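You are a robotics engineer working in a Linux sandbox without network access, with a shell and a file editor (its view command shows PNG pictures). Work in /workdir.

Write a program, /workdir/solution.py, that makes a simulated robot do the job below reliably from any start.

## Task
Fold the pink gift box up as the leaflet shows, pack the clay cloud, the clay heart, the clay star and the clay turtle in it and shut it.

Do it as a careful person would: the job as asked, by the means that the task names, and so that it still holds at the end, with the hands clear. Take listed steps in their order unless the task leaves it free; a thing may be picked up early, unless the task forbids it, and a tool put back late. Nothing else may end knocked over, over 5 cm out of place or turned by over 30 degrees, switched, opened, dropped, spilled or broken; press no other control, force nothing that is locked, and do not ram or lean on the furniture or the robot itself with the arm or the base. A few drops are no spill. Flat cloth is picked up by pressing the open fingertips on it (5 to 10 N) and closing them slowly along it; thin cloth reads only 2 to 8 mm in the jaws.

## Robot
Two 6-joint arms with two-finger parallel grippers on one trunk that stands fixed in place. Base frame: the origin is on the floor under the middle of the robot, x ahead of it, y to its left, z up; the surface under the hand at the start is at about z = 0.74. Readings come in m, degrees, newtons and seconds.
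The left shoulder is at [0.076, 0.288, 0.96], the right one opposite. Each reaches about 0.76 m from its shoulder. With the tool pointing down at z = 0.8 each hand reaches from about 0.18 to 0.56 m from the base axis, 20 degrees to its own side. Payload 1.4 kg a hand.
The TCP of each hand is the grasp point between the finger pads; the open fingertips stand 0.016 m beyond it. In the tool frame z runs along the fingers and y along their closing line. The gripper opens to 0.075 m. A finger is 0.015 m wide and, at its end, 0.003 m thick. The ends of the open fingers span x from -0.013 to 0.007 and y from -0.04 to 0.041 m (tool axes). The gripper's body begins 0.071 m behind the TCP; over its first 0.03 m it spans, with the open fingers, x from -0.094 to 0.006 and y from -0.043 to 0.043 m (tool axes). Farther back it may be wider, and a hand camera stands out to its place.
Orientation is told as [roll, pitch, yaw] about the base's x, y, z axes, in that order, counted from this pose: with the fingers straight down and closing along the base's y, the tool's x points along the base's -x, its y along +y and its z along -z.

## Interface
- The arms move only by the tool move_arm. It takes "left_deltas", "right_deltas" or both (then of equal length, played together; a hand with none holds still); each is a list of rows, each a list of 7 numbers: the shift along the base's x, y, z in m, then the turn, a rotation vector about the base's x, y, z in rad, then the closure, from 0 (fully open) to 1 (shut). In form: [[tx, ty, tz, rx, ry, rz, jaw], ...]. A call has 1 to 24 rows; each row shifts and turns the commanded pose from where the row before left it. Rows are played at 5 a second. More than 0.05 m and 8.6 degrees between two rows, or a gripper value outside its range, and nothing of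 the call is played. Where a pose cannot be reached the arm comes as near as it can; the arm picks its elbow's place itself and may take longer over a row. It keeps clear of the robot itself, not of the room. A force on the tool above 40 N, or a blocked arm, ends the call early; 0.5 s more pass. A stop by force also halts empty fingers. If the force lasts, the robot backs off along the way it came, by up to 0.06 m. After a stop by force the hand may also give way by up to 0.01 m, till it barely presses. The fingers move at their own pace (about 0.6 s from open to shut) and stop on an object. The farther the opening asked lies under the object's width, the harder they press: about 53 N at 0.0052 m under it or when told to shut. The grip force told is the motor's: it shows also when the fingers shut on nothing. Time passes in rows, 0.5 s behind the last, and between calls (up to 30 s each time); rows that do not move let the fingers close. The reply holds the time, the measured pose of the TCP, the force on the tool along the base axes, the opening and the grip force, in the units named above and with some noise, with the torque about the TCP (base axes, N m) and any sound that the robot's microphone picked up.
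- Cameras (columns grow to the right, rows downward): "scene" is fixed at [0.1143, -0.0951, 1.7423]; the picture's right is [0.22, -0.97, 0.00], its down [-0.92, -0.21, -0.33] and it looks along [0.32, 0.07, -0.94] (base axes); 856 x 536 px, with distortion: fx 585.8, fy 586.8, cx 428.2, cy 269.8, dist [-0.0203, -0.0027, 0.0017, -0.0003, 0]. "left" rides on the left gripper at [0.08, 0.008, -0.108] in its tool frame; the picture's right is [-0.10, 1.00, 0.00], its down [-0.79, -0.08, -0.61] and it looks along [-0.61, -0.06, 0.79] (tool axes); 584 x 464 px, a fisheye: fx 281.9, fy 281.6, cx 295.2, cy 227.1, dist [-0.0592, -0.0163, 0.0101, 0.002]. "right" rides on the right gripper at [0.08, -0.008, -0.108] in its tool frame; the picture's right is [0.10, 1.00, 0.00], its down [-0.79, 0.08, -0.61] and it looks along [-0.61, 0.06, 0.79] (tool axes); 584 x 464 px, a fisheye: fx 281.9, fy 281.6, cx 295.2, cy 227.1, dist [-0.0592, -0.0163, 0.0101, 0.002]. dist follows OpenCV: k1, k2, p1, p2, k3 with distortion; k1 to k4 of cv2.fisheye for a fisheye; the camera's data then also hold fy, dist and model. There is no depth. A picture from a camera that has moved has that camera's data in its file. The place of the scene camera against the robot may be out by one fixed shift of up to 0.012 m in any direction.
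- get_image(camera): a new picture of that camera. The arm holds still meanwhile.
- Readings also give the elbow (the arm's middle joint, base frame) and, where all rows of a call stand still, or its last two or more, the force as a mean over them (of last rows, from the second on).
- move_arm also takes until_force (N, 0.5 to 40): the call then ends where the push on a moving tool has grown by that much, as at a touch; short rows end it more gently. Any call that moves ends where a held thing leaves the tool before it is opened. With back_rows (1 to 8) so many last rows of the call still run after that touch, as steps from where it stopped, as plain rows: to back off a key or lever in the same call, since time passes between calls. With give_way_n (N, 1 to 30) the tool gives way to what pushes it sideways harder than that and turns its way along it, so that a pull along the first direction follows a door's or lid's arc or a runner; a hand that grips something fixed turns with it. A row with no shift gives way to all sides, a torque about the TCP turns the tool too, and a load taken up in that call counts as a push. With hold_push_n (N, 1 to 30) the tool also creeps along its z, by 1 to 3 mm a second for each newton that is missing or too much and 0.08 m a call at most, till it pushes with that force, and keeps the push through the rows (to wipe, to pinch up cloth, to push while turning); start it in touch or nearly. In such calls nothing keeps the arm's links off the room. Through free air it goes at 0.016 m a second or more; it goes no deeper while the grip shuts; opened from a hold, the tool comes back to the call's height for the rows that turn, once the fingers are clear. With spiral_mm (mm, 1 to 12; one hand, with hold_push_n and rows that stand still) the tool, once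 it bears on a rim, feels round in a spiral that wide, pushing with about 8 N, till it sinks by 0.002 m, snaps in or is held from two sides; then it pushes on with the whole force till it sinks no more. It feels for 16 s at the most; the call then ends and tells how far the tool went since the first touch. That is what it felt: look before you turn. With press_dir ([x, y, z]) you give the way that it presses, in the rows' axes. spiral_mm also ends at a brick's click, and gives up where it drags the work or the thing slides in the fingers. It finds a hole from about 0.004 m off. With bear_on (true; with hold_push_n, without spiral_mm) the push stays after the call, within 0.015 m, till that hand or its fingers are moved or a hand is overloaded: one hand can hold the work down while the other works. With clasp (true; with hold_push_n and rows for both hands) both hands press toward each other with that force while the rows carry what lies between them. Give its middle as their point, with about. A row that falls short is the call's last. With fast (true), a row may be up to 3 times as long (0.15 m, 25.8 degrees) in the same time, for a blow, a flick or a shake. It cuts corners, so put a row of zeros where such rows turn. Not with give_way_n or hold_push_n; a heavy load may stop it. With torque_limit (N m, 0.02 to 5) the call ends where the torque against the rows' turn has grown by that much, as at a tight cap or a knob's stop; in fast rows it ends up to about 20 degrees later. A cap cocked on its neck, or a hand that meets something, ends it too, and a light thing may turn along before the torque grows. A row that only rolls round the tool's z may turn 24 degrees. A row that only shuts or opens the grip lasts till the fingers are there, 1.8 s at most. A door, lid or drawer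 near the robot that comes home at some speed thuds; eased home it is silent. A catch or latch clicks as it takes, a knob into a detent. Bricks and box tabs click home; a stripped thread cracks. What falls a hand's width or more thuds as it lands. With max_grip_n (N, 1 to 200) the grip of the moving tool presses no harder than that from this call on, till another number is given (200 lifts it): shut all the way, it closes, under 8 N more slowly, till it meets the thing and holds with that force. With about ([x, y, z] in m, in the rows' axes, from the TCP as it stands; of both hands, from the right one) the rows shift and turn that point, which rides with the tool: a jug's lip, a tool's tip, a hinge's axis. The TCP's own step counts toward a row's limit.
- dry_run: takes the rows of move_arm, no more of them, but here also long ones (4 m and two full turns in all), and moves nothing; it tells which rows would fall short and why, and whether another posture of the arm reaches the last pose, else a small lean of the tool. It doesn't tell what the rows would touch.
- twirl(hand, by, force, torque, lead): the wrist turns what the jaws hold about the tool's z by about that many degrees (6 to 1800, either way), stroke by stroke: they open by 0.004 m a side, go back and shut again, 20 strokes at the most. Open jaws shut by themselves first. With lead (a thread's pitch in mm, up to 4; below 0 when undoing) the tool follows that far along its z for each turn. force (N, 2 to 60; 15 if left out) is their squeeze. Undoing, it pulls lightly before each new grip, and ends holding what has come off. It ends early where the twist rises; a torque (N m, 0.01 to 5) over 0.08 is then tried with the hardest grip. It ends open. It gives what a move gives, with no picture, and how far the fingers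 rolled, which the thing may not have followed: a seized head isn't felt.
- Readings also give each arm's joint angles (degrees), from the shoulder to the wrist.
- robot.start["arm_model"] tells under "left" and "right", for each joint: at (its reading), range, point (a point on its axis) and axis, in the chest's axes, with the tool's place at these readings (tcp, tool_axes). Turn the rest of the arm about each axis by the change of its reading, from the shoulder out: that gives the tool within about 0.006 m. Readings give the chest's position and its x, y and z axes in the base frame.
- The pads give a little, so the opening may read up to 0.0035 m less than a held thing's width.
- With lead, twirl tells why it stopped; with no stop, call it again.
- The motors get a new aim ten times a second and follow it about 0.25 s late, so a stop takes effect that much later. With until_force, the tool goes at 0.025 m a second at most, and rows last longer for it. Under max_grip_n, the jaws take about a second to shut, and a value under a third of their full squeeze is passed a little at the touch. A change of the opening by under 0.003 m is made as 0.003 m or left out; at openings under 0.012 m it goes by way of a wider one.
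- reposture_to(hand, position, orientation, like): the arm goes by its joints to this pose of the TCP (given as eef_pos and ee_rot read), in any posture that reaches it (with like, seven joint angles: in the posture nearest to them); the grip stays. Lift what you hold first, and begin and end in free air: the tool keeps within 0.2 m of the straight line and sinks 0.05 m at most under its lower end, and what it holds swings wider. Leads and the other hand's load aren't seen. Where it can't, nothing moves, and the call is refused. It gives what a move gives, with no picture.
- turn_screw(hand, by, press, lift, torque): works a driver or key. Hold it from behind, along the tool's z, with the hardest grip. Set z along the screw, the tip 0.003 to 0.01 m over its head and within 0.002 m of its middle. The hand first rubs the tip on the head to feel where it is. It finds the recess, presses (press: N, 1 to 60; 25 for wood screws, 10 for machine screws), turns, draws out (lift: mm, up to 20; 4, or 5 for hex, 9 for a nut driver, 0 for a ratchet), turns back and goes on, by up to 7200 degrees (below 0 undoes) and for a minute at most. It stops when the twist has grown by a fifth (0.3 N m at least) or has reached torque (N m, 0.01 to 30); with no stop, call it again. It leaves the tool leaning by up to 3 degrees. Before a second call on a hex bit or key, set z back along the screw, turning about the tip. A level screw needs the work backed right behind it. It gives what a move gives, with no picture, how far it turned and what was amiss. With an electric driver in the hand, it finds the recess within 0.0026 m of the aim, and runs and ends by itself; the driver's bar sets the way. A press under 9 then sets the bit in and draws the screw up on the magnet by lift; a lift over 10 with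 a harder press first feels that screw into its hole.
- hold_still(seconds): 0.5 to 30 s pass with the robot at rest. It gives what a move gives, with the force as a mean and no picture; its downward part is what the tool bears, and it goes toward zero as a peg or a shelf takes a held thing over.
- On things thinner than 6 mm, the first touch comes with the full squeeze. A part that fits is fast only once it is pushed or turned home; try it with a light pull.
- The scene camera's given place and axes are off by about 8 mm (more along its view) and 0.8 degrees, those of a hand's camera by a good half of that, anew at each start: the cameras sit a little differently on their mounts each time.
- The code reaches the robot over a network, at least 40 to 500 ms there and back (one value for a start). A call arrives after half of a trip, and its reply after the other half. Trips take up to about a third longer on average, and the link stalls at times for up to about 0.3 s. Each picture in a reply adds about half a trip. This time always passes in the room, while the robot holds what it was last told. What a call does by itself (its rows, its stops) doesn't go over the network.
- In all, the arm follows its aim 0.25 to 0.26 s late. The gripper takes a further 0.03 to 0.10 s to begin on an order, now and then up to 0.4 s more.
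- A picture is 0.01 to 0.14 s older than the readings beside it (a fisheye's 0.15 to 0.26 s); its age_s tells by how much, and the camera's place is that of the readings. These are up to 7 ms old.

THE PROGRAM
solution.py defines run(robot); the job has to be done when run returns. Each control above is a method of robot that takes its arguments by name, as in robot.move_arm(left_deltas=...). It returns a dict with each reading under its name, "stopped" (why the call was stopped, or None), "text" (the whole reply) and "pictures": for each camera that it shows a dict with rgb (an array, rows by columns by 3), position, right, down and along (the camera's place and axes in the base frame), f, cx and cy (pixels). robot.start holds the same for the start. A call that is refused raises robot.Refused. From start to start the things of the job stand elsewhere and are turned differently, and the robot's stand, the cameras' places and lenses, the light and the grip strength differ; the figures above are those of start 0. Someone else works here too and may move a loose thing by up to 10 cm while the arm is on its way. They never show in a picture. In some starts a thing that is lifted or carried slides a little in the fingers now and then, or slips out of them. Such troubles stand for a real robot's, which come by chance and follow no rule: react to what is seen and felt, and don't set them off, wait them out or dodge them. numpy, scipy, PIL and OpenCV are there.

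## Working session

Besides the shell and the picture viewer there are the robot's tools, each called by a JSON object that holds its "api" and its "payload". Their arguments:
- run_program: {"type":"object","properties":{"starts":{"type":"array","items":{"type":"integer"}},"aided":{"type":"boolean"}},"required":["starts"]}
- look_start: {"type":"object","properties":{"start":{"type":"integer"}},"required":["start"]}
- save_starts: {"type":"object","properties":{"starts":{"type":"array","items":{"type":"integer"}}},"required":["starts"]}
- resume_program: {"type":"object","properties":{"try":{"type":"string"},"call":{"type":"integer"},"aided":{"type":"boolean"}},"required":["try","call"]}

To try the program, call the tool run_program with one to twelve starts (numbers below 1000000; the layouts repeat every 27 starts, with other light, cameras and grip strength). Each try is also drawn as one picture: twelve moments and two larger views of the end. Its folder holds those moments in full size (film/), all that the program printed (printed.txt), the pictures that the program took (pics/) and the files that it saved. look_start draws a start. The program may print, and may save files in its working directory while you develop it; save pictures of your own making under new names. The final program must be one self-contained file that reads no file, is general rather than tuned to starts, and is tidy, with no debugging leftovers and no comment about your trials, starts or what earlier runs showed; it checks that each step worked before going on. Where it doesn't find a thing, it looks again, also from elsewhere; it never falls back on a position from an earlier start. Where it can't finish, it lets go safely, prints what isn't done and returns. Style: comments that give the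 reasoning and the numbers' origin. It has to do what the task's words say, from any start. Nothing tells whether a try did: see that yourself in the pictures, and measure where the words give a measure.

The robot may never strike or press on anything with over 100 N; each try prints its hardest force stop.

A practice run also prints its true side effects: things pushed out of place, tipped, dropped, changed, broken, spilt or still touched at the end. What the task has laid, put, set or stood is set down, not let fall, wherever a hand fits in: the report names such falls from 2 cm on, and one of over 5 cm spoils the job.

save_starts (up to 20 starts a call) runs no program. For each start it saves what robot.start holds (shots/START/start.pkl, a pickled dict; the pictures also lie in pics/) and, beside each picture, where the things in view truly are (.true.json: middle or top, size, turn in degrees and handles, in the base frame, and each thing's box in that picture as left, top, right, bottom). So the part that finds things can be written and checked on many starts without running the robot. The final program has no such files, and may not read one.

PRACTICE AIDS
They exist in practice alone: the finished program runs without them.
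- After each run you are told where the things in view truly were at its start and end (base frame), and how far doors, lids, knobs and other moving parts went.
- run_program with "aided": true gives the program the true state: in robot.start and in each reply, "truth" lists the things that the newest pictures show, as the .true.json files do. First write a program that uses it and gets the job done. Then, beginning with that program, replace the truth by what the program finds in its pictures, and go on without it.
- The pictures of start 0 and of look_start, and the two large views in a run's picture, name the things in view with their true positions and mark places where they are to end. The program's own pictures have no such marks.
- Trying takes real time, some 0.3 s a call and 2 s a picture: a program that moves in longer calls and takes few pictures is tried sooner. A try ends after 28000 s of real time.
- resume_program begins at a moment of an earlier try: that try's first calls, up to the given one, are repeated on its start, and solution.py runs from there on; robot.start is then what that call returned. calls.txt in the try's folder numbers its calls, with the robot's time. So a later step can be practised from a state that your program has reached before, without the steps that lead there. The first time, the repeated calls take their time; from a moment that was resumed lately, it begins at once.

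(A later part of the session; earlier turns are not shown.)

```bash
cd /workdir; cat dev/x_lab.py dev/x_ops.py; cat dev/mk.sh dev/lg.sh dev/dry.py
```

```text
import pickle, builtins, os, traceback
from scipy.optimize import least_squares
def print(*a):
    builtins.print(*a,file=open('log.txt','a'))
np.set_printoptions(suppress=True,linewidth=200)
def flatfit(view,C,iters=(40,40,30,30,25,15,8,5,4,4)):
    # C: camera pose in box frame
    rgb=cv2.GaussianBlur(view.rgb.astype('float32'),(0,0),0.7)
    far=np.array([not any(p.holds(q+0.005*n) for p in PANELS.values()) for q,n in zip(EDGE_POINT,EDGE_NORMAL)])
    X=np.column_stack([EDGE_POINT,np.full(len(EDGE_POINT),CARD)]); N=np.column_stack([EDGE_NORMAL,np.zeros(len(X))])
    for w in iters:
        Ci=inverse(C); px=view.project(apply(Ci,X)); T=np.cross(UP,N)
        t=unit(view.project(apply(Ci,X+1e-4*T))-px); n=np.column_stack([t[:,1],-t[:,0]]); o=((view.project(apply(Ci,X+1e-4*N))-px)*n).sum(1); n*=np.sign(o)[:,None]
        s=np.arange(-w-3,w+3.1,0.5); g=(px[:,None]+s[None,:,None]*n[:,None]).astype('float32')
        c=cv2.remap(rgb,g[...,0],g[...,1],cv2.INTER_LINEAR)
        P=c[...,0]-1.1*c[...,1]; d=P[:,:-4]-P[:,4:]; d=d[:,4:-4]
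        ok=(c[:,12:,1]>0.9*c[:,:-12,1])&(c[:,:-12,0]>1.3*c[:,:-12,1])&(c[:,12:,0]<1.25*c[:,12:,1])
        k=np.argmax(d*ok,1); i=np.arange(len(k)); k=np.clip(k,1,d.shape[1]-2)
        a,b,e=d[i,k-1],d[i,k],d[i,k+1]; off=s[k+6]+0.5*np.clip(0.5*(a-e)/(a-2*b+e-1e-6),-1,1)
        good=far&ok[i,k]&(b>8)
        J=np.zeros((len(X),6))
        for j in range(6):
            dd=np.zeros(6); dd[j]=1e-5; C2=pose(turn(dd[3:])@C[:3,:3],C[:3,3]+dd[:3])
            J[:,j]=((view.project(apply(inverse(C2),X))-px)*n).sum(1)/1e-5
        x=np.zeros(6)
        for _ in range(8):
            r=off-J@x; W=good/(1+(r/(w/6))**2)**2
            x=np.linalg.solve(J.T@(W[:,None]*J)+np.diag([1e3]*3+[30]*3),J.T@(W*off))
        C=pose(turn(x[3:])@C[:3,:3],C[:3,3]+x[:3])
    return C,np.where(good,r/np.abs(o)*0.1,np.nan),np.median(np.abs(r[good]))

TRUE={'front wall':'front','wall top':'rim','inner wall':'inner','back wall':'back','lid flap':'flap','left lid wing':'left wing','right lid wing':'right wing'}
class Counted:
    def __init__(s,robot,n=0): s.r=robot; s.n=n; s.start=robot.start; s.Refused=robot.Refused; s.last=None
    def __getattr__(s,k):
        def f(**kw):
            s.n+=1; r=getattr(s.r,k)(**kw)
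            if k not in('get_image','dry_run'):
                s.last=r
                ex={a:b for a,b in r.items() if not a.startswith(('left_','right_','chest','left joints','right joints')) and a not in('text','clock','truth','pictures') and b}
                if ex: print('   !!',s.n,ex)
            return r
        return f
def tool(tip,yaw=0,lean=0,roll=0,at=(0,0)):
    R=about('z',yaw)@about('y',-lean)@about('x',roll)@TOOL_DOWN
    return pose(R,np.array(tip)-R@(TIP+[at[0],at[1],0]))
class Lab(Rig):
    def __init__(s,robot,run=None,name=None):
        s.log=[]
        if run is None:
            Rig.__init__(s,Counted(robot)); s.card=None; s.figs={}; s.truth(robot.start['truth'])
        else:
            d=pickle.load(open('/workdir/runs/%s/%s.pkl'%(run,name),'rb'))
            st=pickle.load(open('/workdir/shots/%s/start.pkl'%run.split('start')[1],'rb'))
            s.robot=Counted(robot,d['n']); s.left,s.right=s.arms=Arm('left',st),Arm('right',st)
            for a in s.arms:
                a.__dict__.update(d[a.name]); a.command=a.reading; a.trim=np.zeros(6)
                if not a.force.any(): a.restart()
            s.card=Card(*d['card']); s.figs=d['figs']
    def mark(s,name):
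        d={a.name:{k:v for k,v in a.__dict__.items() if k!='chain'} for a in s.arms}
        d.update(n=s.robot.n,card=(s.card.frame,s.card.angles),figs=s.figs); pickle.dump(d,open(name+'.pkl','wb')); print('MARK',name,s.robot.n)
    def truth(s,T):
        ch={}
        for t in T:
            n=t['name']
            if n=='pink gift box':
                F=pose(about('z',t['yaw']+90),[t['centre'][0],t['centre'][1],0.74]); ch['box']=(t['centre'],t['yaw']+90,t['tilt'])
                if not s.card or t['tilt']<2: s.card=Card(F,s.card.angles if s.card else None)
            elif n.startswith('clay'): s.figs[n[5:]]=(np.array(t['centre']),t['yaw'])
        for t in T:
            if 'now' in t:
                n=TRUE.get(t['name'][14:],t['name'][14:])
                if abs(s.card.angles[n]-t['now'])>0.6: ch[n]=t['now']
                s.card.angles[n]=t['now']
        return ch
    def pic(s,*cams,tag=''):
        ch={}
        for c in cams:
            r=s.robot.get_image(camera=c); p=r['pictures'][c]; ch.update(s.truth(r['truth']))
            s.log.append(dict(cam=c,pic=p,truth=r['truth'],card=(s.card.frame,dict(s.card.angles)),tag=tag,n=s.robot.n,arms={a.name:(a.joints,a.offsets,a.mount,a.opening) for a in s.arms}))
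        print('  pic',tag,s.robot.n,ch)
        return View(p)
    def save(s): pickle.dump(s.log,open('log.pkl','wb'))
    def room(s,arm,**kw): return Room(arm,s.other(arm),s.card,[p for p,_ in s.figs.values()],**kw)
    def A(s,T,F=(0,0,0),at=(0,0)): return Aim(s.card.frame@T,s.card.frame[:3,:3]@np.array(F,float),TIP+[at[0],at[1],0])
    def to(s,arm,T,opening=None,settle=True,base=False):
        T=T if base else s.card.frame@T
        if opening is not None: arm.wanted_opening=opening
        s.travel(arm,T,s.room(arm))
        if settle: s.settle(arm)
    def say(s,tag,*arms):
        for a in arms or s.arms:
            B=inverse(s.card.frame); g=gap(a.aim.tool,a.tool)
            d=s.room(a).distances(a.joints+a.offsets)
            print(tag,s.robot.n,a.name[0],'tip',(apply(B@a.tool,TIP)*1000).round(1),'off',((apply(B@a.tool,TIP)-apply(B@a.aim.tool,TIP))*1000).round(1),np.degrees(B[:3,:3]@g[3:]).round(1),'F',s.robot.last[a.name+'_contact_force'],'op',round(a.opening*1000,1),'spare',round(a.spare(a.aim.tool)),{k:round(v*1000) for k,v in d.items() if v<0.02 and k!='table'})
    def park(s,arm): s.to(arm,tool([0.3,0.3*arm.side,0.93],0,0,-20*arm.side),settle=False,base=True)
    def calibrate(s):
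        for arm in (s.right,s.left):
            s.park(s.other(arm)); ch=arm.chain; S=[]; sg=-arm.side; M0=arm.mount
            for (u,v,z,yaw,lean,roll) in [(0,-.05,.15,0,0,0),(0,-.1,.09,80,25,0),(0.02,-.1,.07,0,0,40),(0.1,-0.02,.08,20,15,0),(-0.03,-0.04,.08,45,0,0)]:
                s.to(arm,tool([u,v*sg,z],yaw*sg,lean,roll*sg),settle=False); v=s.pic(arm.name); B=s.card.frame
                S.append((ch.solve(v.frame@inverse(M0))[0],B@flatfit(v,inverse(B)@v.frame)[0]))
            def mount(x):
                M=pose(turn(x[9:12]))@M0; M[:3,3]=M0[:3,3]+x[6:9]; return M
            def f(x):
                r=np.array([gap(ch.forward(q+x[:6])[0],C@inverse(mount(x))) for q,C in S])
                return np.r_[(r/[.001,.001,.001,.004,.004,.004]).ravel(),x/np.r_[[.02]*3,[.05]*3,[.003]*3,[.006]*3]]
            x=least_squares(f,np.zeros(12),loss='soft_l1').x; arm.offsets=x[:6]; arm.mount=mount(x); print(arm.name,'dq',np.degrees(x[:6]).round(2).tolist(),(x[6:9]*1000).round(1))
def lab(run=None,name=None):
    def deco(f):
        def g(robot):
            L=Lab(robot,run,name)
            try: f(L)
            except Exception: print(traceback.format_exc()[-900:]); L.pic('scene','left','right',tag='fail')
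            L.save()
        return g
    return deco


def D(a): a=np.radians(a); return np.array([np.cos(a),0,np.sin(a)])
def Nn(a): return D(a+90)
class Crease:
    """x outward, y along, z up; w: base direction in which the slanted side should face"""
    def __init__(s,card,name,w,along=0):
        p=PANELS[name]; s.F=card.frames()[p.parent]@pose(np.column_stack([p.outward,np.cross(UP,p.outward),UP]),p.crease)
        s.w=np.sign(s.F[:3,1]@np.array(w,float)); s.along=along*s.w
    def aim(s,place,t,lean=0,finger=0,force=(0,0,0),x=0.0,op=None):
        # finger: offset of the working point along the normal of direction t
        L=np.radians(lean); w=np.array([0,s.w,0.])
        z=-D(t)*np.cos(L)+w*np.sin(L); X=-w*np.cos(L)-D(t)*np.sin(L); R=np.column_stack([X,np.cross(z,X),z])
        pt=TIP+[x,finger*(R[:,1]@Nn(t)),0]
        return Aim(s.F@pose(R,np.array(place)+[0,s.along,0]-R@pt),s.F[:3,:3]@np.array(force,float),pt,op)
def hold(L,arm,u=0,v=0.045,roll=30,N=22,yaw=0,lean=0):
    T=lambda z: tool([u,v*arm.side,z],yaw,lean,-roll*arm.side)
    L.to(arm,T(0.02),opening=0); L.move({arm:[L.A(T(0.005)),L.A(T(0.005),(0,0,-N))]},step=0.006); return T
def unhold(L,arm):
    a=arm.aim; L.move({arm:[Aim(a.tool),Aim(pose(None,[0,0,.02])@a.tool)]})
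def edge_lift(L,arm,name,R=0.0515,N=8,top=50,op=0.05,w=None,along=0,P=2,t0=80,follow=0.3,out=0.008,watch=False,counter=.3,lean=0):
    C=Crease(L.card,name,L.card.frame[:3,0] if w is None else w,along); o=L.other(arm); h=o.aim
    F=lambda r,z,f=(0,0,0): C.aim((r,0,z-CARD/2),t0,lean,-op/2,f,x=.006*(lean>0))
    L.to(arm,F(R+out,0.012).tool,opening=op,base=True)
    L.move({arm:[F(R+out,0.003),F(R+out,0,(0,0,-5))]},step=0.005); L.say('seat',arm)
    L.move({arm:[F(R,0,(-6,0,-4)),F(R,0,(-N,0,-2.5))],o:Aim(h.tool,h.force+C.F[:3,0]*N*counter)},step=0.005); L.say('in',arm)
    arc=lambda a,N: C.aim(R*D(a)-Nn(a)*0.001,t0+a*follow,lean,-op/2,-N*D(a)+P*min(1,a/20)*Nn(a),x=.006*(lean>0))
    if watch:
        for a in range(10,top+1,10): L.move({arm:[arc(a-5,N),arc(a,N)]}); L.say('arc %d'%a,arm); L.pic(arm.name)
    else: L.move({arm:[arc(a,N) for a in range(0,top+1,5)]}); L.say('arc',arm); L.pic(arm.name,tag='arc')
    L.move({arm:[arc(top,0),F(R+.008,R*np.sin(np.radians(top))+.004)],o:h}); L.card.angles[name]=top*.4; L.pic(arm.name,tag='lifted')
def under(L,arm,lean=38,op=0.02,deep=0.043,z=0.002):
    name=arm.name+' side'; C=Crease(L.card,name,L.card.frame[:3,0])
    U=lambda p,t,f=(0,0,0): C.aim(p,t,lean,-op/2,f,x=0.006)
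    L.to(arm,U((0.066,0,0.012),40).tool,opening=op,base=True)
    L.move({arm:[U((0.06,0,z),40),U((deep,0,z),40,(-1,0,0))]},step=0.005); L.say('under',arm)
def fold_side(L,arm,top=145,lean=38,op=0.02):
    name=arm.name+' side'; C=Crease(L.card,name,L.card.frame[:3,0]); a0=10
    U=lambda p,t,f=(0,0,0): C.aim(p,t,lean,-op/2,f,x=0.006)
    L.move({arm:[U(r*D(a)-Nn(a)*CARD/2,max(40,a),a/18*Nn(a)) for a,r in ((a0+5,.039),(25,.036),(35,.03),(45,.024),(55,.022)) if a>L.card.angles[name]]},step=0.008); L.say('arc',arm); L.pic(arm.name,tag='arc')
    P=lambda a,dn=0: C.aim(0.022*D(a),a,lean,0,(0,0,-dn),x=0.006)
    arm.wanted_opening=0; L.move({arm:P(55)},step=0.003,rest=2,max_grip_n=30); L.say('pinch',arm)
    o=L.other(arm); unhold(L,o); L.park(o)
    while arm.spare(P(top).tool)<3: top-=1
    L.move({arm:[P(a,3) for a in np.linspace(60,top,16)]},rest=1); L.say('top %d'%top,arm); L.pic(arm.name,'scene',tag='top')
    L.move({arm:[P(a,1) for a in np.linspace(top,83,10)]}); L.jaws(arm,0.03); L.pic(arm.name,tag='rest')
def grab_side(L,arm,name=None,lean=38,along=0,r=0.022,go=True):
    name=name or arm.name+' side'; a=L.card.angles[name]; C=Crease(L.card,name,L.card.frame[:3,0],along)
    P=lambda r: C.aim(r*D(a),a,lean,0,x=0.006)
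    if go: L.to(arm,P(0.065).tool,opening=0.03,base=True)
    L.move({arm:P(r)}); L.settle(arm); L.jaws(arm,0,max_grip_n=40); L.say('grab',arm)
def carry(L,arm,F,step=0.012):
    L.move({arm:Aim(F@inverse(L.card.frame)@arm.aim.tool)},step=step,rest=1); L.card=Card(F,L.card.angles)
def letgo(L,arm,op=0.03,back=0.04):
    L.move({arm:Aim(arm.aim.tool)}); L.jaws(arm,op); L.move({arm:Aim(arm.aim.tool@pose(None,[0,0,-back]))})
def loaded(arm,aim):
    q=arm.chain.solve(aim.tool)[0]; return q,q+arm.chain.torques(q,apply(aim.tool,aim.point),aim.force)/GAINS
def plan_hold(L,arm,work,spots,N,op=0.03,counter=(0,0,0),cards=None):
    o=L.other(arm); hb=hand_balls(op); room=Room(arm,o,L.card,opening=0,ignore=('floor',)); best=[]
    room.other=np.vstack([o.balls(q,hb) for a in work for q in loaded(o,a)])
    for u,v,*z in spots:
        room.into,room.low,room.high=(np.concatenate(x) for x in zip(*[(r.into,r.low,r.high) for r in (Room(arm,o,c,ignore=[n for n in NAMES if abs(c.frames()[n][2,2])>.99]) for c in cards or [L.card])]))
        for tilt,az in [(0,0)]+[(t,z) for t in (12,24,36) for z in range(-120,121,40)]:
            for yaw in range(-150,151,30):
                R=about('z',az)@about('y',-tilt)@about('z',yaw-az)@TOOL_DOWN; T=L.card.frame@pose(R,np.array([u,v,*(z or [0.004])])-R@TIP)
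                sp=arm.spare(T)
                if sp<12: continue
                q,ql=loaded(arm,Aim(T,np.array([0,0,-N])+counter)); d=room.distances(q); d2=room.distances(ql)
                sc=min(1 if z else d['card']/.012,min(d['arm'],d2['arm'])/.03,d['stand']/.02,sp/25,1)-tilt/300+0.05*min(d['card'],.03)/.03+0.05*min(d['arm'],.06)/.06
                best.append((sc,T,(u,v,tilt,az,yaw),{k:round(x*1000) for k,x in d.items()},round(d2['arm']*1000),round(sp),ql))
    best.sort(key=lambda b:-b[0])
    for b in best[:40]:
        t=allowed(L,{o:[loaded(o,a)[1] for a in work],arm:[b[-1]]*len(work)})
        if t is None: break
        print('  no:',b[2],t)
    print('plan_hold',arm.name,round(b[0],2),b[2:-1]); return b[1]
def allowed(L,qs):
    rows={}
    for a,q in qs.items():
        Ts=[a.command]+[a.chain.forward(x-a.offsets)[0] for x in q]; rows[a.name+'_deltas']=[[*map(float,gap(p,r)),float(1-a.wanted_opening/OPEN)] for p,r in zip(Ts,Ts[1:])]
    t=L.robot.dry_run(**rows)['text']
    return None if 'every row' in t and 'short' not in t else t[:160]
def press(L,arm,T,N):
    L.to(arm,pose(None,[0,0,.015])@T,opening=0,base=True); L.move({arm:[Aim(T),Aim(T,(0,0,-N))]},step=0.006)
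def ear_pose(L,name,a,dz=0,lean=0,r=0.034,depth=0.022,flip=1):
    p=PANELS[name]; F=L.card.frames()[p.parent]; s=np.sign(p.outline[0,1])
    H=F@hinge(p.crease,p.axis,np.radians(a)); z=np.array([0,-s,0.]); X=-p.outward*flip
    R=H[:3,:3]@np.column_stack([X,np.cross(z,X),z])@about('y',-lean)
    return Aim(pose(R,apply(H,p.crease+r*p.outward+[0,s*(0.126-depth+dz),0])-R@(TIP+[.006,0,0])))
def fold_ear(L,arm,name,top=160,spots=None):
    o=L.other(arm); now=L.card.angles[name]
    sc,lean,a0,top=max((min(8,min(arm.spare(ear_pose(L,name,a,dz,lean).tool) for a,dz in ((a0,0.04),(a0,0),(90,0),(top,0))))-abs(lean)*.1-(a0-now)*.2+(top-160)*.4,lean,a0,top) for lean in (0,10,20,30) for a0 in now+np.arange(0,31,6) for top in range(130,163,4))
    E=lambda a,dz=0: ear_pose(L,name,a,dz,lean,r=0.034+lean*0.0003); print('ear',sc,lean,a0,top)
    S=lambda dz: Aim(pose(None,E(now,dz).tool[:3,3]-E(a0,dz).tool[:3,3])@E(a0,dz).tool)
    L.park(arm); press(L,o,plan_hold(L,o,[S(0.04)]+[E(a) for a in np.linspace(a0,top,6)],spots,10),10)
    L.to(arm,S(0.04).tool,opening=0.04,base=True); L.move({arm:S(0)}); L.pic(arm.name,tag='ear0')
    arm.wanted_opening=0; L.move({arm:E(a0)},step=0.003,rest=3,max_grip_n=25)
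    L.move({arm:[E(a) for a in np.linspace(a0,top,15)]},step=0.02,rest=1); L.say('top %d'%top,arm); L.pic(arm.name,tag='top')
    L.move({arm:[E(a) for a in np.linspace(top,88,8)]},step=0.02); L.jaws(arm,0.025); L.move({arm:E(88,0.04)}); L.card.angles[name]=82; L.pic(arm.name,tag='rest'); unhold(L,o)
def servo(L,arm,aim,f,free,cap=8,within=.0015,tries=3,step=.008,gain=.7):
    """f: force carried over; free: projector on the directions to correct"""
    for k in range(tries):
        try: L.move({arm:Aim(aim.tool,f,aim.point,aim.opening)},step=step)
        except Trouble as t:
            if 'left the tool' not in str(t): raise
        e=free@(apply(aim.tool,aim.point)-apply(arm.tool,aim.point))
        if np.linalg.norm(e)<within or k==tries-1: break
        q=arm.joints+arm.offsets; J=np.array([arm.chain.torques(q,apply(aim.tool,aim.point),d) for d in np.eye(3)])
        f=f+gain*np.linalg.solve(J/GAINS@J.T,e); f=f*min(1,cap/np.linalg.norm(f))
    return f,e
def front_pose(arm,z=.028,lean=38,v=.03): return tool([-.078,v*arm.side,z],-90*arm.side,lean,at=(.006,0))
def grab_front(L,arm,**k):
    T=front_pose(arm,**k); L.to(arm,T@pose(None,[0,0,-.05]),opening=.03); L.move({arm:L.A(T)}); L.settle(arm); L.jaws(arm,0,max_grip_n=50); L.say('front',arm)
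def wing_aim(L,arm,b,a,lean=0,r=.02,u=.235,lam=0,name=None,**k):
    card=L.card.with_angles({'back':b,'lid':lam}); C=Crease(card,name or arm.name+' wing',card.frames()['lid'][:3,0],u)
    return C.aim(r*D(a),a,lean,x=.006 if lean>0 else -.009*(lean<0),**k)
def check(L,arm,aims,cards=None,ignore=()):
    out={}
    for i,a in enumerate(aims):
        r=Room(arm,L.other(arm),cards[i] if cards else L.card,ignore=ignore,opening=a.opening or 0); d=r.distances(arm.chain.solve(a.tool)[0]); d['spare']=arm.spare(a.tool)/1000
        for k,v in d.items(): out[k]=min(out.get(k,1000),round(v*1000))
    print('check',arm.name,out,allowed(L,{arm:[loaded(arm,a)[1] for a in aims][:24]}))
def grip(card,name,s,r,psi,flip,back=0):
    p=PANELS[name]; F=card.frames()[name]; al=np.array([1.,0,0]) if 'wing' in name else np.array([0,1.,0])
    z=-(p.outward*np.cos(np.radians(psi))+al*np.sin(np.radians(psi)))
    X=flip*(al*np.cos(np.radians(psi))-p.outward*np.sin(np.radians(psi)))
    R=np.column_stack([X,np.cross(z,X),z]); pt=p.crease+r*p.outward+s*al
    return F@pose(R,pt-R@(TIP+[0,0,back]))
def tilt(p): return hinge(np.array([-.083,0,0]),[0,-1,0],np.radians(p))
def station(x,y,d): return pose(about('z',d),[x,y,.74])
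HG=tool([-.078,0,.028],90,25,at=(.006,0))
def shift(L,F,down=0):
    L.move({L.left:[Aim(F@HG)]+[Aim(F@HG,(0,0,-down))]*(down>0)},rest=1); L.card=Card(F,L.card.angles)
def wing(L,name,top=156,psi=55,a0=10):
    R=L.right; G=lambda a,back=0: Aim(grip(L.card.with_angles({name:a}),name,.25,.026,psi,1,back))
    now=L.card.angles[name]
    S=lambda back: Aim(pose(None,apply(G(now,back).tool,TIP)-apply(G(a0,back).tool,TIP))@G(a0,back).tool)
    arc=[G(a) for a in np.linspace(a0,top,16)]; check(L,R,[S(.04)]+arc,ignore=NAMES)
    L.to(R,S(.04).tool,opening=.04,base=True); L.move({R:S(0)}); L.settle(R); L.pic('right',tag='around')
    R.wanted_opening=0; L.move({R:G(a0)},step=.003,rest=3,max_grip_n=50); L.say('pinch',R)
    out=[G(a) for a in np.linspace(top,82,8)]+[G(82,.045)]
    L.move({R:arc[:10]},step=.02); L.say('mid',R); card=L.card; L.card=Card(card.frame,card.angles); L.pic('right','left')
    L.move({R:arc[10:]},step=.02,rest=1); L.say('top',R); L.pic('right','left','scene')
    L.move({R:out[:-1]},step=.02); L.jaws(R,.025); L.move({R:out[-1]}); L.card.angles[name]=82; L.pic('right','left',tag='rest')
#!/bin/sh
cd /workdir; cat src/a_base.py src/b_card.py src/c_arm.py dev/x_lab.py "$@" > solution.py; python3 -m py_compile solution.py
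#!/bin/sh
cd /workdir; d=$(ls -d runs/* | tail -1); echo $d; cat $d/log.txt
"""kinematic dry run of solution.py (resumed or not): perfect tracking, no truth"""
import pickle,os,sys,re,builtins
os.makedirs('/tmp/dry',exist_ok=True); os.chdir('/tmp/dry'); open('log.txt','w')
src=open('/workdir/solution.py').read(); G={}; exec(compile(src,'solution.py','exec'),G); globals().update({k:G[k] for k in ('np','pose','turn','Rotation','TOOL_DOWN')})
m=re.search(r"^@lab\('(\w+)','(\w+)'\)",src,re.M); n=int(m[1].split('start')[1]) if m else int(sys.argv[1])
class R:
    class Refused(Exception): pass
    def __init__(s):
        s.start=pickle.load(open(f'/workdir/shots/{n}/start.pkl','rb')); s.t=0
        import json; s.start['truth']=[t for c in ('scene','left','right') for t in json.load(open(f'/workdir/shots/{n}/pics/000_{c}.true.json'))['things']]
        s.T={h:pose(Rotation.from_euler('xyz',s.start[h+'_ee_rot'],degrees=True).as_matrix()@TOOL_DOWN,s.start[h+'_eef_pos']) for h in ('left','right')}; s.o={h:.075 for h in s.T}
        if m:
            d=pickle.load(open(f'/workdir/runs/{m[1]}/{m[2]}.pkl','rb')); s.T={h:d[h]['reading'] for h in s.T}; print('resume',m[1],'call',d['n'])
    def rep(s):
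        r={'stopped':None,'clock':s.t}
        for h,T in s.T.items(): r.update({h+'_eef_pos':T[:3,3],h+'_ee_rot':Rotation.from_matrix(T[:3,:3]@TOOL_DOWN).as_euler('xyz',degrees=True),h+'_opening':s.o[h],h+'_contact_force':[0,0,0]})
        return r
    def move_arm(s,**k):
        for h in s.T:
            for r in k.get(h+'_deltas',[]):
                assert np.linalg.norm(r[:3])<=.05 and np.linalg.norm(r[3:6])<=.15 and 0<=r[6]<=1 and len(k[h+'_deltas'])<=24
                s.T[h]=pose(turn(r[3:6])@s.T[h][:3,:3],s.T[h][:3,3]+r[:3]); s.o[h]=.075*(1-r[6])
        s.t+=.5+.2*max(len(k.get(h+'_deltas',[])) for h in s.T); return s.rep()
    def dry_run(s,**k): return {'text':'every row'}
    def hold_still(s,seconds): return s.rep()
    def get_image(s,camera): return {'pictures':s.start['pictures'],'truth':[]}
import types
if len(sys.argv)>1 and "=" in sys.argv[-1]:
    _p=G["Lab"].pic; AN=eval("dict(%s)"%sys.argv[-1])
    def pic(s,*a,**k):
        s.card.angles.update(AN); return _p(s,*a,**k)
    G["Lab"].pic=pic
G['Rig'].settle=lambda *a,**k:None
r=R(); G['run'](r); t=open('log.txt').read()
print(t if '-v' in sys.argv else '\n'.join(l for l in t.split('\n') if not l.startswith('  pic') and ' tip ' not in l)); print('time',round(r.t))
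```

```bash
cd /workdir; for f in e7 e9 e10 e12; do echo "#### $f"; cat dev/$f.py; done; ls runs; ls runs/021_start19 | head; cat runs/021_start19/log.txt | tail -40
```

```text
#### e7
@lab('021_start19','fe')
def run(L):
    R,Lf=L.right,L.left
    for arm in (Lf,R):
        fold_ear(L,arm,arm.name+' back ear',165,[(-0.17,-0.04*arm.side),(-0.03,-0.03*arm.side)])
    L.mark('ears')
    L.park(R); C=Crease(L.card,'front',L.card.frame[:3,1],-0.012)
    work=[C.aim(0.1*D(a),80,22,-0.025,-8*D(a)) for a in (0,30,55)]
    press(L,Lf,plan_hold(L,Lf,work,[(0.02,0.01),(0.04,0.01),(0.03,0.03)],24,0.05),24); L.say('hold',Lf)
    for k in range(3):
        edge_lift(L,R,'front',R=0.106,N=8,top=60,w=L.card.frame[:3,1],P=2.5,watch=True,lean=22,follow=0,along=-0.012)
        if L.card.angles['front']>10: break
    L.pic('left','scene'); L.mark('frontlift')
#### e9
@lab('027_start19','frontlift')
def run(L):
    R,Lf=L.right,L.left
    C=Crease(L.card,'front',L.card.frame[:3,1],-0.03); w=C.F[:3,1]; free=np.eye(3)-np.outer(w,w)
    def S(x,z,t,op=50): return C.aim((x/1000,0,z/1000),t,15,op/2000,x=.006,op=op/1000)
    L.to(R,S(102,40,80).tool,opening=.05,base=True); f=np.zeros(3)
    def go(x,z,t,op=50,**k):
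        nonlocal f
        f,e=servo(L,R,S(x,z,t,op),f,free,**k); print('go',round(x),round(z),round(t),round(op),'f',(C.F[:3,:3].T@f).round(1),'e',(C.F[:3,:3].T@e*1000).round(1)); L.pic('right',tag='curl')
    for x,z in ((60,42),(30,45),(15,45),(8,45)): go(x,z,80)
    L.mark('frontup')
    go(6,64,78); b=82
    for th in range(30,181,15):
        b=np.interp(th,[90,165],[82,88]); a=b+th
        p=51*D(b)+7*D(min(a,b+90))+27*D(a)-Nn(a)*1.4+[3*max(0,1-th/90),0,0]
        t=np.interp(th,[30,90,130,180],[78,68,72,90]); wall=1.4+p[2]*np.cos(np.radians(b))
        op=min(50,(wall-p[0])/np.sin(np.radians(t))+np.interp(th,[60,105],[20,0]))
        go(p[0],p[2],t,op)
    L.jaws(R,0,max_grip_n=30); L.say('squeezed',R); L.pic('right','left'); L.mark('squeezed')
    L.move({R:Aim(R.aim.tool)}); L.jaws(R,.03); L.move({R:Aim(pose(None,[0,0,.06])@R.aim.tool)}); L.pic('right','left','scene'); L.mark('front')
#### e10
@lab('030_start19','front')
def run(L):
    R,Lf=L.right,L.left
    unhold(L,Lf); L.park(Lf)
    L.to(R,tool([-.076,0,.07],0,0),opening=0)
    L.move({R:L.A(tool([-.076,0,.056]))})
    for N in (4,8,14,22,30):
        L.move({R:L.A(tool([-.076,0,.055]),(0,0,-N))},rest=2); L.say('press %d'%N,R); L.pic('right')
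    print(L.robot.last['text'])
    unhold(L,R); L.to(R,tool([0,0,.1],0,0),opening=.075); L.pic('right'); L.to(R,tool([-.06,0,.1],90,10)); L.pic('right'); L.mark('front')
#### e12
HG=tool([-.078,0,.028],90,25,at=(.006,0))
def shift(L,F,down=0):
    L.move({L.left:[Aim(F@HG)]+[Aim(F@HG,(0,0,-down))]*(down>0)},rest=1); L.card=Card(F,L.card.angles)
def wing(L,name,top=156,psi=55,a0=10):
    R=L.right; G=lambda a,back=0: Aim(grip(L.card.with_angles({name:a}),name,.25,.026,psi,1,back))
    now=L.card.angles[name]
    S=lambda back: Aim(pose(None,apply(G(now,back).tool,TIP)-apply(G(a0,back).tool,TIP))@G(a0,back).tool)
    arc=[G(a) for a in np.linspace(a0,top,16)]; check(L,R,[S(.04)]+arc,ignore=NAMES)
    L.to(R,S(.04).tool,opening=.04,base=True); L.move({R:S(0)}); L.settle(R); L.pic('right',tag='around')
    R.wanted_opening=0; L.move({R:G(a0)},step=.003,rest=3,max_grip_n=50); L.say('pinch',R)
    out=[G(a) for a in np.linspace(top,82,8)]+[G(82,.045)]
    L.move({R:arc[:10]},step=.02); L.say('mid',R); card=L.card; L.card=Card(card.frame,card.angles); L.pic('right','left')
    L.move({R:arc[10:]},step=.02,rest=1); L.say('top',R); L.pic('right','left','scene')
    L.move({R:out[:-1]},step=.02); L.jaws(R,.025); L.move({R:out[-1]}); L.card.angles[name]=82; L.pic('right','left',tag='rest')
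@lab('032_start19','clicked')
def run(L):
    R,Lf=L.right,L.left
    grab_front(L,R); carry(L,R,station(.43,.04,-30)); letgo(L,R,back=.05); L.pic('right'); L.park(R)
    L.to(Lf,HG@pose(None,[0,0,-.045]),opening=.03); L.move({Lf:L.A(HG)}); L.settle(Lf); L.jaws(Lf,0,max_grip_n=60); L.say('hold',Lf)
    F=station(.46,0,-85); shift(L,L.card.frame@tilt(13)); shift(L,F@tilt(13)); L.pic('scene','left'); L.card=Card(F@tilt(13),L.card.angles)
    C=Crease(Card(F),'back',[1,0,0]); op=.05
    P=lambda a,r=.215,dn=0,f=0: C.aim(r*D(a)-Nn(a)*dn,min(a+25,75),35,-op/2,f*Nn(a),x=.006)
    L.to(R,P(19,.265,.015).tool,opening=op,base=True); L.move({R:[P(19,dn=.015),P(21)]}); L.pic('right')
    shift(L,F,3); L.say('flat'); L.pic('right','left')
    arc=[P(a,f=1.2) for a in np.linspace(25,94,12)]; check(L,R,arc,ignore=NAMES)
    for i in (0,4,8): L.move({R:arc[i:i+4]}); L.say('up',R); L.pic('right','left')
    L.pic('scene'); L.move({R:[P(a) for a in np.linspace(94,42,8)]+[P(42,.27)]}); L.card.angles['back']=50; L.pic('right','left'); L.park(R); L.mark('raised')
    shift(L,station(.44,.08,-128),3); L.pic('left','scene'); wing(L,'left wing'); L.mark('lw')
    L.park(R); shift(L,station(.49,-.07,-120)@tilt(4),1); L.pic('left','scene'); wing(L,'right wing',a0=22); L.mark('rw')
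003_start2
004_start2
005_start0
005_start20
006_start2
007_start2
008_start2
009_start2
010_start2
011_start2
012_start2
013_start2
014_start2
015_start2
016_start2
017_start16
017_start19
018_start19
019_start19
020_start19
021_start19
022_start19
023_start19
024_start19
025_start19
026_start19
027_start19
028_start19
029_start19
030_start19
031_start19
032_start19
033_start19
034_start19
035_start19
calls.txt
fe.pkl
film
film.png
lift2.pkl
log.pkl
log.txt
pics
printed.txt
sides.pkl
  pic  152 {'box': ([0.392, 0.002, 0.741], 0.0, 0), 'left side': 15.1}
arc 40 153 l tip [ 4.8 96.2 23.5] off [ 4.8  4.6 -9.4] [ 0.8 -0.6 -0.4] F [-4.2, 11.6, 0.7] op 50.4 spare 38 {'card': 8}
  pic  154 {'box': ([0.392, 0.002, 0.741], -1.0, 0), 'left side': 22.5}
arc 50 155 l tip [ 3.  92.8 29.1] off [ 4.5  7.4 -9. ] [ 1.1 -0.7 -0.1] F [-2.5, 11.9, -0.1] op 50.4 spare 34 {'card': 10}
  pic  156 {'box': ([0.392, 0.002, 0.741], -1.0, 0), 'left side': 31.3}
  pic lifted 158 {'box': ([0.392, 0.002, 0.741], -1.0, 0), 'left side': 10.9}
MARK lift2 158
under 162 l tip [  6.6 117.2  13.4] off [1.8 1.3 0. ] [ 0.4 -0.3  0. ] F [-0.3, 2.4, 0.5] op 19.7 spare 23 {'card': 1, 'things': 11}
arc 163 l tip [10.7 98.7 24.1] off [ 6.  14.5 -3.3] [ 2.  -0.6  2.5] F [-0.3, 7.8, -1.1] op 20.2 spare 29 {'card': 6}
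  pic arc 164 {'box': ([0.392, 0.001, 0.741], -1.0, 0), 'left side': 35.0}
pinch 165 l tip [11.3 96.6 26.9] off [6.6 4.4 4.4] [ 0.2 -0.8  1.4] F [-1.2, 0.3, 4.5] op 2.4 spare 29 {'card': 4}
top 150 169 l tip [ 8.1 47.  25.2] off [ 3.4 -8.2 11. ] [-2.4 -1.7  0.2] F [-3.5, 4.1, 7.7] op 3.4 spare 10 {'card': -1}
  pic top 171 {'box': ([0.398, -0.006, 0.741], -2.0, 0), 'left side': 143.9, 'left front ear': -16.5, 'left back ear': -16.7}
  pic rest 174 {'box': ([0.397, 0.0, 0.742], -2.0, 0), 'left side': 80.4, 'left front ear': -5.4, 'left back ear': -5.5}
MARK sides 177
  pic ear0 184 {'box': ([0.397, 0.0, 0.741], -2.0, 0)}
pinch 26 185 l tip [-115.9   58.1   33.2] off [-1.9 -5.7  1.8] [-0.9  0.4 -0.9] F [-0.7, 1.0, 0.0] op 2.4 spare 12 {'card': 15}
top 155 187 l tip [-37.5  63.2  34.1] off [ 4.2 -1.3  2.7] [-0.7 -0.8 -0.6] F [-1.3, 1.1, -0.6] op 2.4 spare 50 {'card': 7}
  pic top 188 {'box': ([0.397, 0.001, 0.743], -2.0, 1), 'left front ear': 153.5, 'back': 1.1}
  pic rest 192 {'box': ([0.397, 0.001, 0.741], -3.0, 0), 'back': -0.0, 'left front ear': 83.3, 'left side': 80.6}
MARK fe 193
hold 196 r tip [-107.5  -40.5    4. ] off [ 2.5 -0.5 -1. ] [-0.3 -1.1  0.3] F [-1.7, -1.7, 12.3] op 0.0 spare 58 {'card': -7}
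Traceback (most recent call last):
  File "solution.py", line 630, in g
    try: f(L)
         ~^^^
  File "solution.py", line 719, in run
    fold_ear(L,arm,arm.name+' back ear',160,a0=0); unhold(L,o); L.mark(arm.name+'be')
    ~~~~~~~~^^^^^^^^^^^^^^^^^^^^^^^^^^^^^^^^^^^^^
  File "solution.py", line 700, in fold_ear
    L.to(arm,S(0.04).tool,opening=0.04,base=True); L.move({arm:S(0)}); L.pic(arm.name,tag='ear0')
    ~~~~^^^^^^^^^^^^^^^^^^^^^^^^^^^^^^^^^^^^^^^^^
  File "solution.py", line 606, in to
    s.travel(arm,T,s.room(arm))
    ~~~~~~~~^^^^^^^^^^^^^^^^^^^
  File "solution.py", line 511, in travel
    raise Trouble(f"the {arm.name} hand cannot reach that far")
<run_path>.Trouble: the left hand cannot reach that far

  pic fail 199 {'box': ([0.389, -0.001, 0.742], -3.0, 0), 'right front ear': 51.9, 'right side': 75.0}
```

View /workdir/pics/leaf.png

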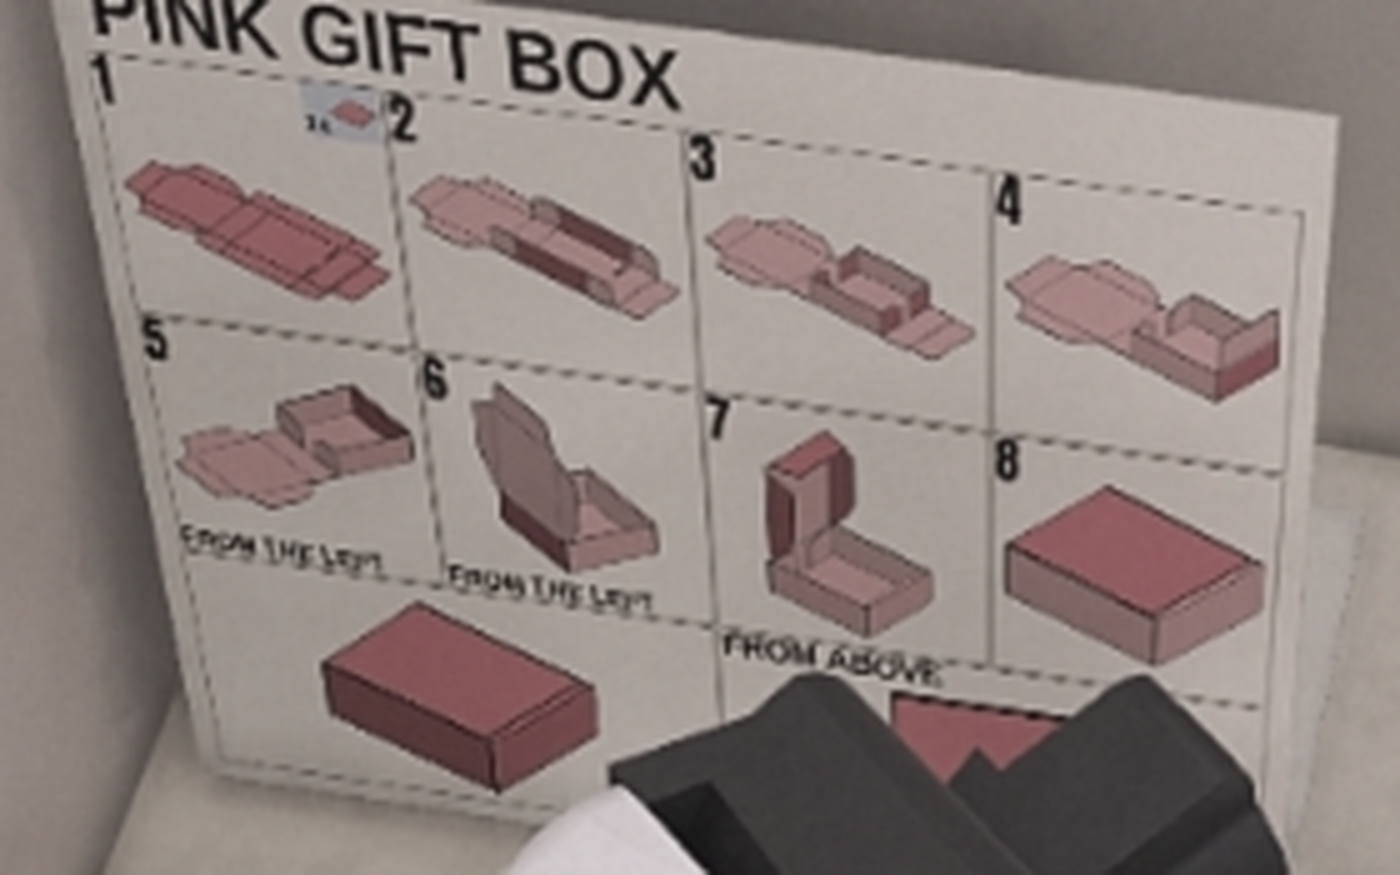

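```bash
cd /workdir; grep -v '^  pic' runs/024_start19/log.txt | head -30; grep 'pic \(top\|rest\)' runs/024_start19/log.txt; cat dev/e8.py | head -20; cat dev/e6.py; head -30 runs/027_start19/log.txt; cat dev/t15.py
```

```text
ear -2.896007290916695 10 -5.5 138
plan_hold right 1.1 ((-0.17, -0.04, 0, 0, 90), {'table': 3, 'card': 53, 'things': 1000, 'stand': 32, 'arm': 89}, 96, 56)
top 138 208 l tip [45.2 51.4 36.5] off [-0.9 -1.4  2.2] [-0.2  0.5  0.5] F [1.4, -2.4, 1.0] op 2.4 spare 7 {'card': 17}
ear 2.3999999999999995 0 -1.1 146
plan_hold left 1.1 ((-0.17, 0.04, 0, 0, -90), {'table': 3, 'card': 53, 'things': 1000, 'stand': 32, 'arm': 70}, 79, 57)
top 146 227 r tip [ 46.9 -61.9  34.9] off [ 2.  -0.9  1.6] [ 0.3 -0.6  0. ] F [2.5, 2.6, 0.0] op 2.4 spare 8 {'card': 11}
MARK ears 233
plan_hold left 1.05 ((0.03, 0.03, 12, -80, -60), {'table': 2, 'card': 26, 'things': 1000, 'stand': 65, 'arm': 59}, 31, 46)
hold 239 l tip [26.5 32.2  2.1] off [-3.5  2.2 -1.9] [0.5 0.6 0.2] F [0.6, -0.4, 25.0] op 0.0 spare 46 {'card': -2}
   !! 240 {'stopped': "stopped in row 21 (right hand): the arm was blocked (arm near the robot's body); the commanded pose is now the measured one", 'stops so far': 1, 'stopped in row 21 (right hand)': "the arm was blocked (arm near the robot's body); the commanded pose is now the measured one"}
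^^^^^^^^^^^^^^^^^^^^^^^^^^^^^^^^^^^^^^^^^^^^^^^^^^^^^^^^^^^^^^^^^^^^^^^^^^^^^^^^^^^^^^^^^^^^^
  File "solution.py", line 658, in edge_lift
    L.to(arm,F(R+out,0.012).tool,opening=op,base=True)
    ~~~~^^^^^^^^^^^^^^^^^^^^^^^^^^^^^^^^^^^^^^^^^^^^^^
  File "solution.py", line 606, in to
    s.travel(arm,T,s.room(arm))
    ~~~~~~~~^^^^^^^^^^^^^^^^^^^
  File "solution.py", line 516, in travel
    self.move({arm: [Aim(arm.chain.forward(joints)[0]) for joints in path[1:]]}, step=0.045, rest=1)
    ~~~~~~~~~^^^^^^^^^^^^^^^^^^^^^^^^^^^^^^^^^^^^^^^^^^^^^^^^^^^^^^^^^^^^^^^^^^^^^^^^^^^^^^^^^^^^^^^
  File "solution.py", line 463, in move
    self.play(rows, options)
    ~~~~~~~~~^^^^^^^^^^^^^^^
  File "solution.py", line 489, in play
    raise Trouble(why)
<run_path>.Trouble: stopped in row 21 (right hand): the arm was blocked (arm near the robot's body); the commanded pose is now the measured one

  pic top 209 {'box': ([0.398, -0.001, 0.743], -3.0, 1), 'left back ear': 137.6, 'inner': 1.5, 'left side': 79.5, 'front': -2.8, 'back': 0.7}
  pic rest 213 {'box': ([0.398, -0.001, 0.742], -3.0, 0), 'inner': 0.6, 'left back ear': 74.1, 'front': -1.7}
  pic top 228 {'box': ([0.398, -0.001, 0.742], -3.0, 1), 'right back ear': 145.9, 'rim': -0.2, 'front': 0.5, 'back': -0.9}
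  pic rest 232 {'box': ([0.398, -0.001, 0.742], -3.0, 0), 'right back ear': 78.8, 'front': -0.5, 'back': 0.1}
import re
@lab()
def run(L):
    R,Lf=L.right,L.left; out=[]; rng=np.random.default_rng(1)
    def rnd(arm,p):
        for _ in range(200):
            az=rng.uniform(-180,180); t=rng.uniform(0,60); yaw=rng.uniform(-140,140)
            Rm=about('z',az)@about('y',-t)@about('z',yaw-az)@TOOL_DOWN; T=pose(Rm,p)
            if arm.spare(T)>12: return T
    def rows(arm,Ts): return [[*map(float,gap(a,b)),0.0] for a,b in zip([arm.command]+Ts,Ts)]
    n=0
    while n<260:
        pl=np.array([rng.uniform(.3,.5),rng.uniform(-.02,.1),rng.uniform(.77,.88)]); TL=rnd(Lf,pl)
        pr=pl+[rng.uniform(-.1,.1),0,rng.uniform(-.05,.05)]; TR=rnd(R,pr+[0,-.15,0])
        if TL is None or TR is None: continue
        Ts=[pose(None,[0,d,0])@TR for d in np.arange(-.1,.15,.011)][:23]
        if min(R.spare(T) for T in Ts)<3: continue
        hb=hand_balls(.075); ob=Lf.balls(Lf.chain.solve(TL)[0],hb); b=R.balls(R.chain.solve(Ts[0])[0],hb)
        if (cdist(b[:,:3],ob[:,:3])-b[:,3,None]-ob[:,3]).min()<.06: continue
        try: r=L.robot.r.dry_run(right_deltas=rows(R,[Ts[0]]+Ts),left_deltas=rows(Lf,[TL]*24))
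def run(robot):
    g=Rig(robot); rng=np.random.default_rng(1)
    for i in range(14):
        W={h:tool([rng.uniform(.28,.42),s*rng.uniform(.14,.25),rng.uniform(.82,.92)],s*rng.uniform(-60,20),rng.uniform(0,25),-s*rng.uniform(-10,35)) for h,s in (('left',1),('right',-1))}
        g.go(left=[W['left']]*2,right=[W['right']]*2)
        for k in range(3):
            W={h:pose(turn(rng.normal(size=3)*0.02)@T[:3,:3],T[:3,3]+rng.normal(size=3)*0.004) for h,T in W.items()}
            g.go(left=[W['left']]*2,right=[W['right']]*2)
    g.save()
grab 242 r tip [  4.1 -82.2  25.6] off [-0.6 -0.1 -0.9] [-0.2 -0.2 -0.1] F [0.3, 0.7, 0.2] op 2.4 spare 40 {'card': -2}
  pic  249 {'box': ([0.453, 0.002, 0.742], -3.0, 0)}
plan_hold left 0.58 ((0.035, 0.02, 36, -80, -60), {'table': 0, 'card': 12, 'things': 1000, 'stand': 64, 'arm': 20}, 25, 58)
hold 254 l tip [32.8 22.2  2.1] off [-2.2  2.2 -1.9] [ 0.8  0.1 -0.1] F [1.1, -0.7, 20.3] op 0.0 spare 58 {'card': -2}
seat 256 r tip [-171.2  -25.3    8.3] off [-0.  -1.1  2.4] [-0.3 -0.  -0. ] F [0.4, 1.2, 9.0] op 50.2 spare 52 {'card': 5, 'stand': 20}
in 257 r tip [-161.1  -25.3   10. ] off [ 2.  -1.1  4.1] [-0.  -1.5 -0.3] F [-9.7, -1.9, 1.5] op 50.9 spare 54 {'card': 0}
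arc 10 258 r tip [-159.5  -25.3   24.7] off [ 2.2 -1.1 -0. ] [-0.3 -0.9 -0.2] F [-6.0, 1.3, -2.3] op 50.9 spare 55 {'card': 15}
  pic  259 {'box': ([0.454, 0.002, 0.741], -3.0, 0), 'inner': 3.6, 'rim': 4.0, 'front': 4.8}
arc 20 260 r tip [-153.3  -25.3   44.1] off [ 4.8 -1.   1.5] [-0.3 -1.  -0.2] F [-5.5, 2.4, -1.3] op 50.9 spare 56 {'card': 20}
  pic  261 {'box': ([0.454, 0.002, 0.741], -2.0, 0), 'inner': 11.6, 'rim': 12.3, 'front': 7.5}
arc 30 262 r tip [-144.3  -22.9   61. ] off [ 6.6 -1.2  1.6] [-0.2 -1.5 -0.1] F [-6.8, -0.1, -0.4] op 50.6 spare 59 {'card': 19}
  pic  263 {'box': ([0.454, 0.002, 0.741], -2.0, 0), 'inner': 14.5, 'rim': 20.2, 'front': 12.6}
arc 40 264 r tip [-126.7  -23.3   74.5] off [13.7 -1.4 -0.2] [-0.  -2.5 -0.7] F [-4.6, -0.1, -0.4] op 50.4 spare 62 {'card': 20}
  pic  265 {'box': ([0.454, 0.002, 0.741], -2.0, 0), 'rim': 41.4, 'front': 13.3}
arc 50 266 r tip [-110.2  -23.3   87.9] off [17.3 -1.3  0.1] [-0.1 -3.4 -0.6] F [-4.0, -2.1, 0.1] op 50.4 spare 58 {'card': 20}
  pic  267 {'box': ([0.454, 0.002, 0.741], -2.0, 0), 'inner': 13.2, 'rim': 45.6, 'front': 24.3}
arc 60 268 r tip [-95.7 -23.7  97.1] off [16.8 -1.4 -1.4] [-0.5 -3.5 -0.9] F [-5.7, -3.0, 0.1] op 50.4 spare 55 {'card': 16}
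  pic  269 {'box': ([0.454, 0.002, 0.741], -2.0, 0), 'inner': 11.4, 'front': 36.0}
arc 70 270 r tip [-83.8 -23.8 101.6] off [11.9 -1.2 -5. ] [-0.5 -2.5 -0.5] F [-5.2, -1.4, -0.5] op 50.4 spare 52 {'card': 10}
  pic  271 {'box': ([0.454, 0.002, 0.741], -2.0, 0), 'front': 43.6}
arc 80 272 r tip [-71.1 -23.9 103.9] off [ 6.9 -1.  -7.6] [-0.8 -1.4 -0.2] F [-4.8, -2.8, 0.1] op 50.4 spare 50 {'card': 10}
  pic  273 {'box': ([0.454, 0.002, 0.741], -2.0, 0), 'rim': 46.8, 'front': 50.7}
  pic lifted 275 {'box': ([0.454, 0.002, 0.741], -2.0, 0), 'inner': -0.0, 'rim': 23.2, 'front': 21.6}
  pic  277 {'box': ([0.454, 0.002, 0.741], -2.0, 0)}
MARK frontlift 277
up 282 r tip [-107.6  -18.5   95. ] off [4.2 3.8 2.4] [ 0.6 -1.2 -0.2] F [-5.2, -3.9, 0.4] op 50.2 spare 56 {}
  pic up 284 {'box': ([0.454, 0.002, 0.741], -2.0, 0), 'inner': 5.7, 'rim': 37.5, 'right front ear': 83.3, 'front': 68.9, 'left front ear': 84.3, 'right side': 76.5}
curl 20 285 r tip [-73.3 -18.7  97.5] off [21.3  3.9  9.1] [ 1.1 -4.1 -1.1] F [-1.8, 1.0, 3.7] op 50.4 spare 59 {'card': 11}
  pic curl 287 {'box': ([0.454, 0.002, 0.741], -2.0, 0), 'inner': 3.6, 'rim': 32.3, 'right front ear': 81.3, 'front': 63.4, 'left front ear': 83.3}
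curl 40 288 r tip [-72.  -21.8  81.9] off [9.5 1.  1.4] [ 0.5 -1.9 -0.8] F [-1.6, 1.4, 3.2] op 50.4 spare 63 {'card': -1}
import os; os.environ['OMP_NUM_THREADS']='1'
exec(open('/workdir/dev/t13.py').read().split("W=(")[0])
BASE={'left side':89,'right side':89,'front':90,'rim':88,'inner':91,'left front ear':90,'right front ear':90,'left back ear':80,'right back ear':80}
def clear(card,T,skip):
    b=hb; P=apply(T,b[:,:3]); fr=card.frames(); out={}
    for n in NAMES:
        if n in skip: continue
        l=apply(inverse(fr[n]),P); o=PANELS[n].outline
        out[n]=(np.linalg.norm(l-np.clip(l,[*o.min(0),0],[*o.max(0),CARD]),axis=1)-b[:,3]).min()*1000
    return out
if __name__=='__main__':
  for fl in (1,-1):
   for psi in (-30,-15,0,15,30,45,60):
    row=[]
    for a in (0,90,140,150,155,160):
        c=Card(np.eye(4),BASE|{'back':50,'lid':5,'left wing':a}); d=clear(c,grip(c,'left wing',.235+.02*(psi>20),.026,psi,fl),['left wing']); k=min(d,key=d.get); row.append('%d:%s %.0f (lid %.0f)'%(a,k,d[k],d['lid']))
    print(fl,psi,row[2:])
  res=[]; A=[0,15,30,60,90,120,140,150,156]
  for n in ('left wing','right wing'):
   G={(psi,fl):[[grip(Card(np.eye(4),{'back':t[0],'lid':t[1],n:a}),n,.235+.02*(psi>20),.026,psi,fl) for t in ((30,0),(50,5),(70,10),(75,35))] for a in A] for psi in (-15,0,15,30,45,60) for fl in (1,-1)}
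   for X in (.32,.38,.44):
    for Y in (-.15,-.05,.05,.15):
     for d in range(-160,91,20):
        B=pose(about('z',d),[X,Y,.74])
        for k,Ts in G.items():
            w=max(ok(B@T) for T in Ts[-1])
            if w<3: continue
            sp=[round(max(ok(B@T) for T in row)) for row in Ts]
            res.append((min(sp[2:]),n,X,Y,d,k,sp))
  for n in ('left wing','right wing'):
    print(n)
    for lo,hi in ((-160,-100),(-80,-20),(0,90)):
      for r in sorted([r for r in res if r[1]==n and lo<=r[4]<=hi],key=lambda r:-r[0])[:5]: print(r)
```

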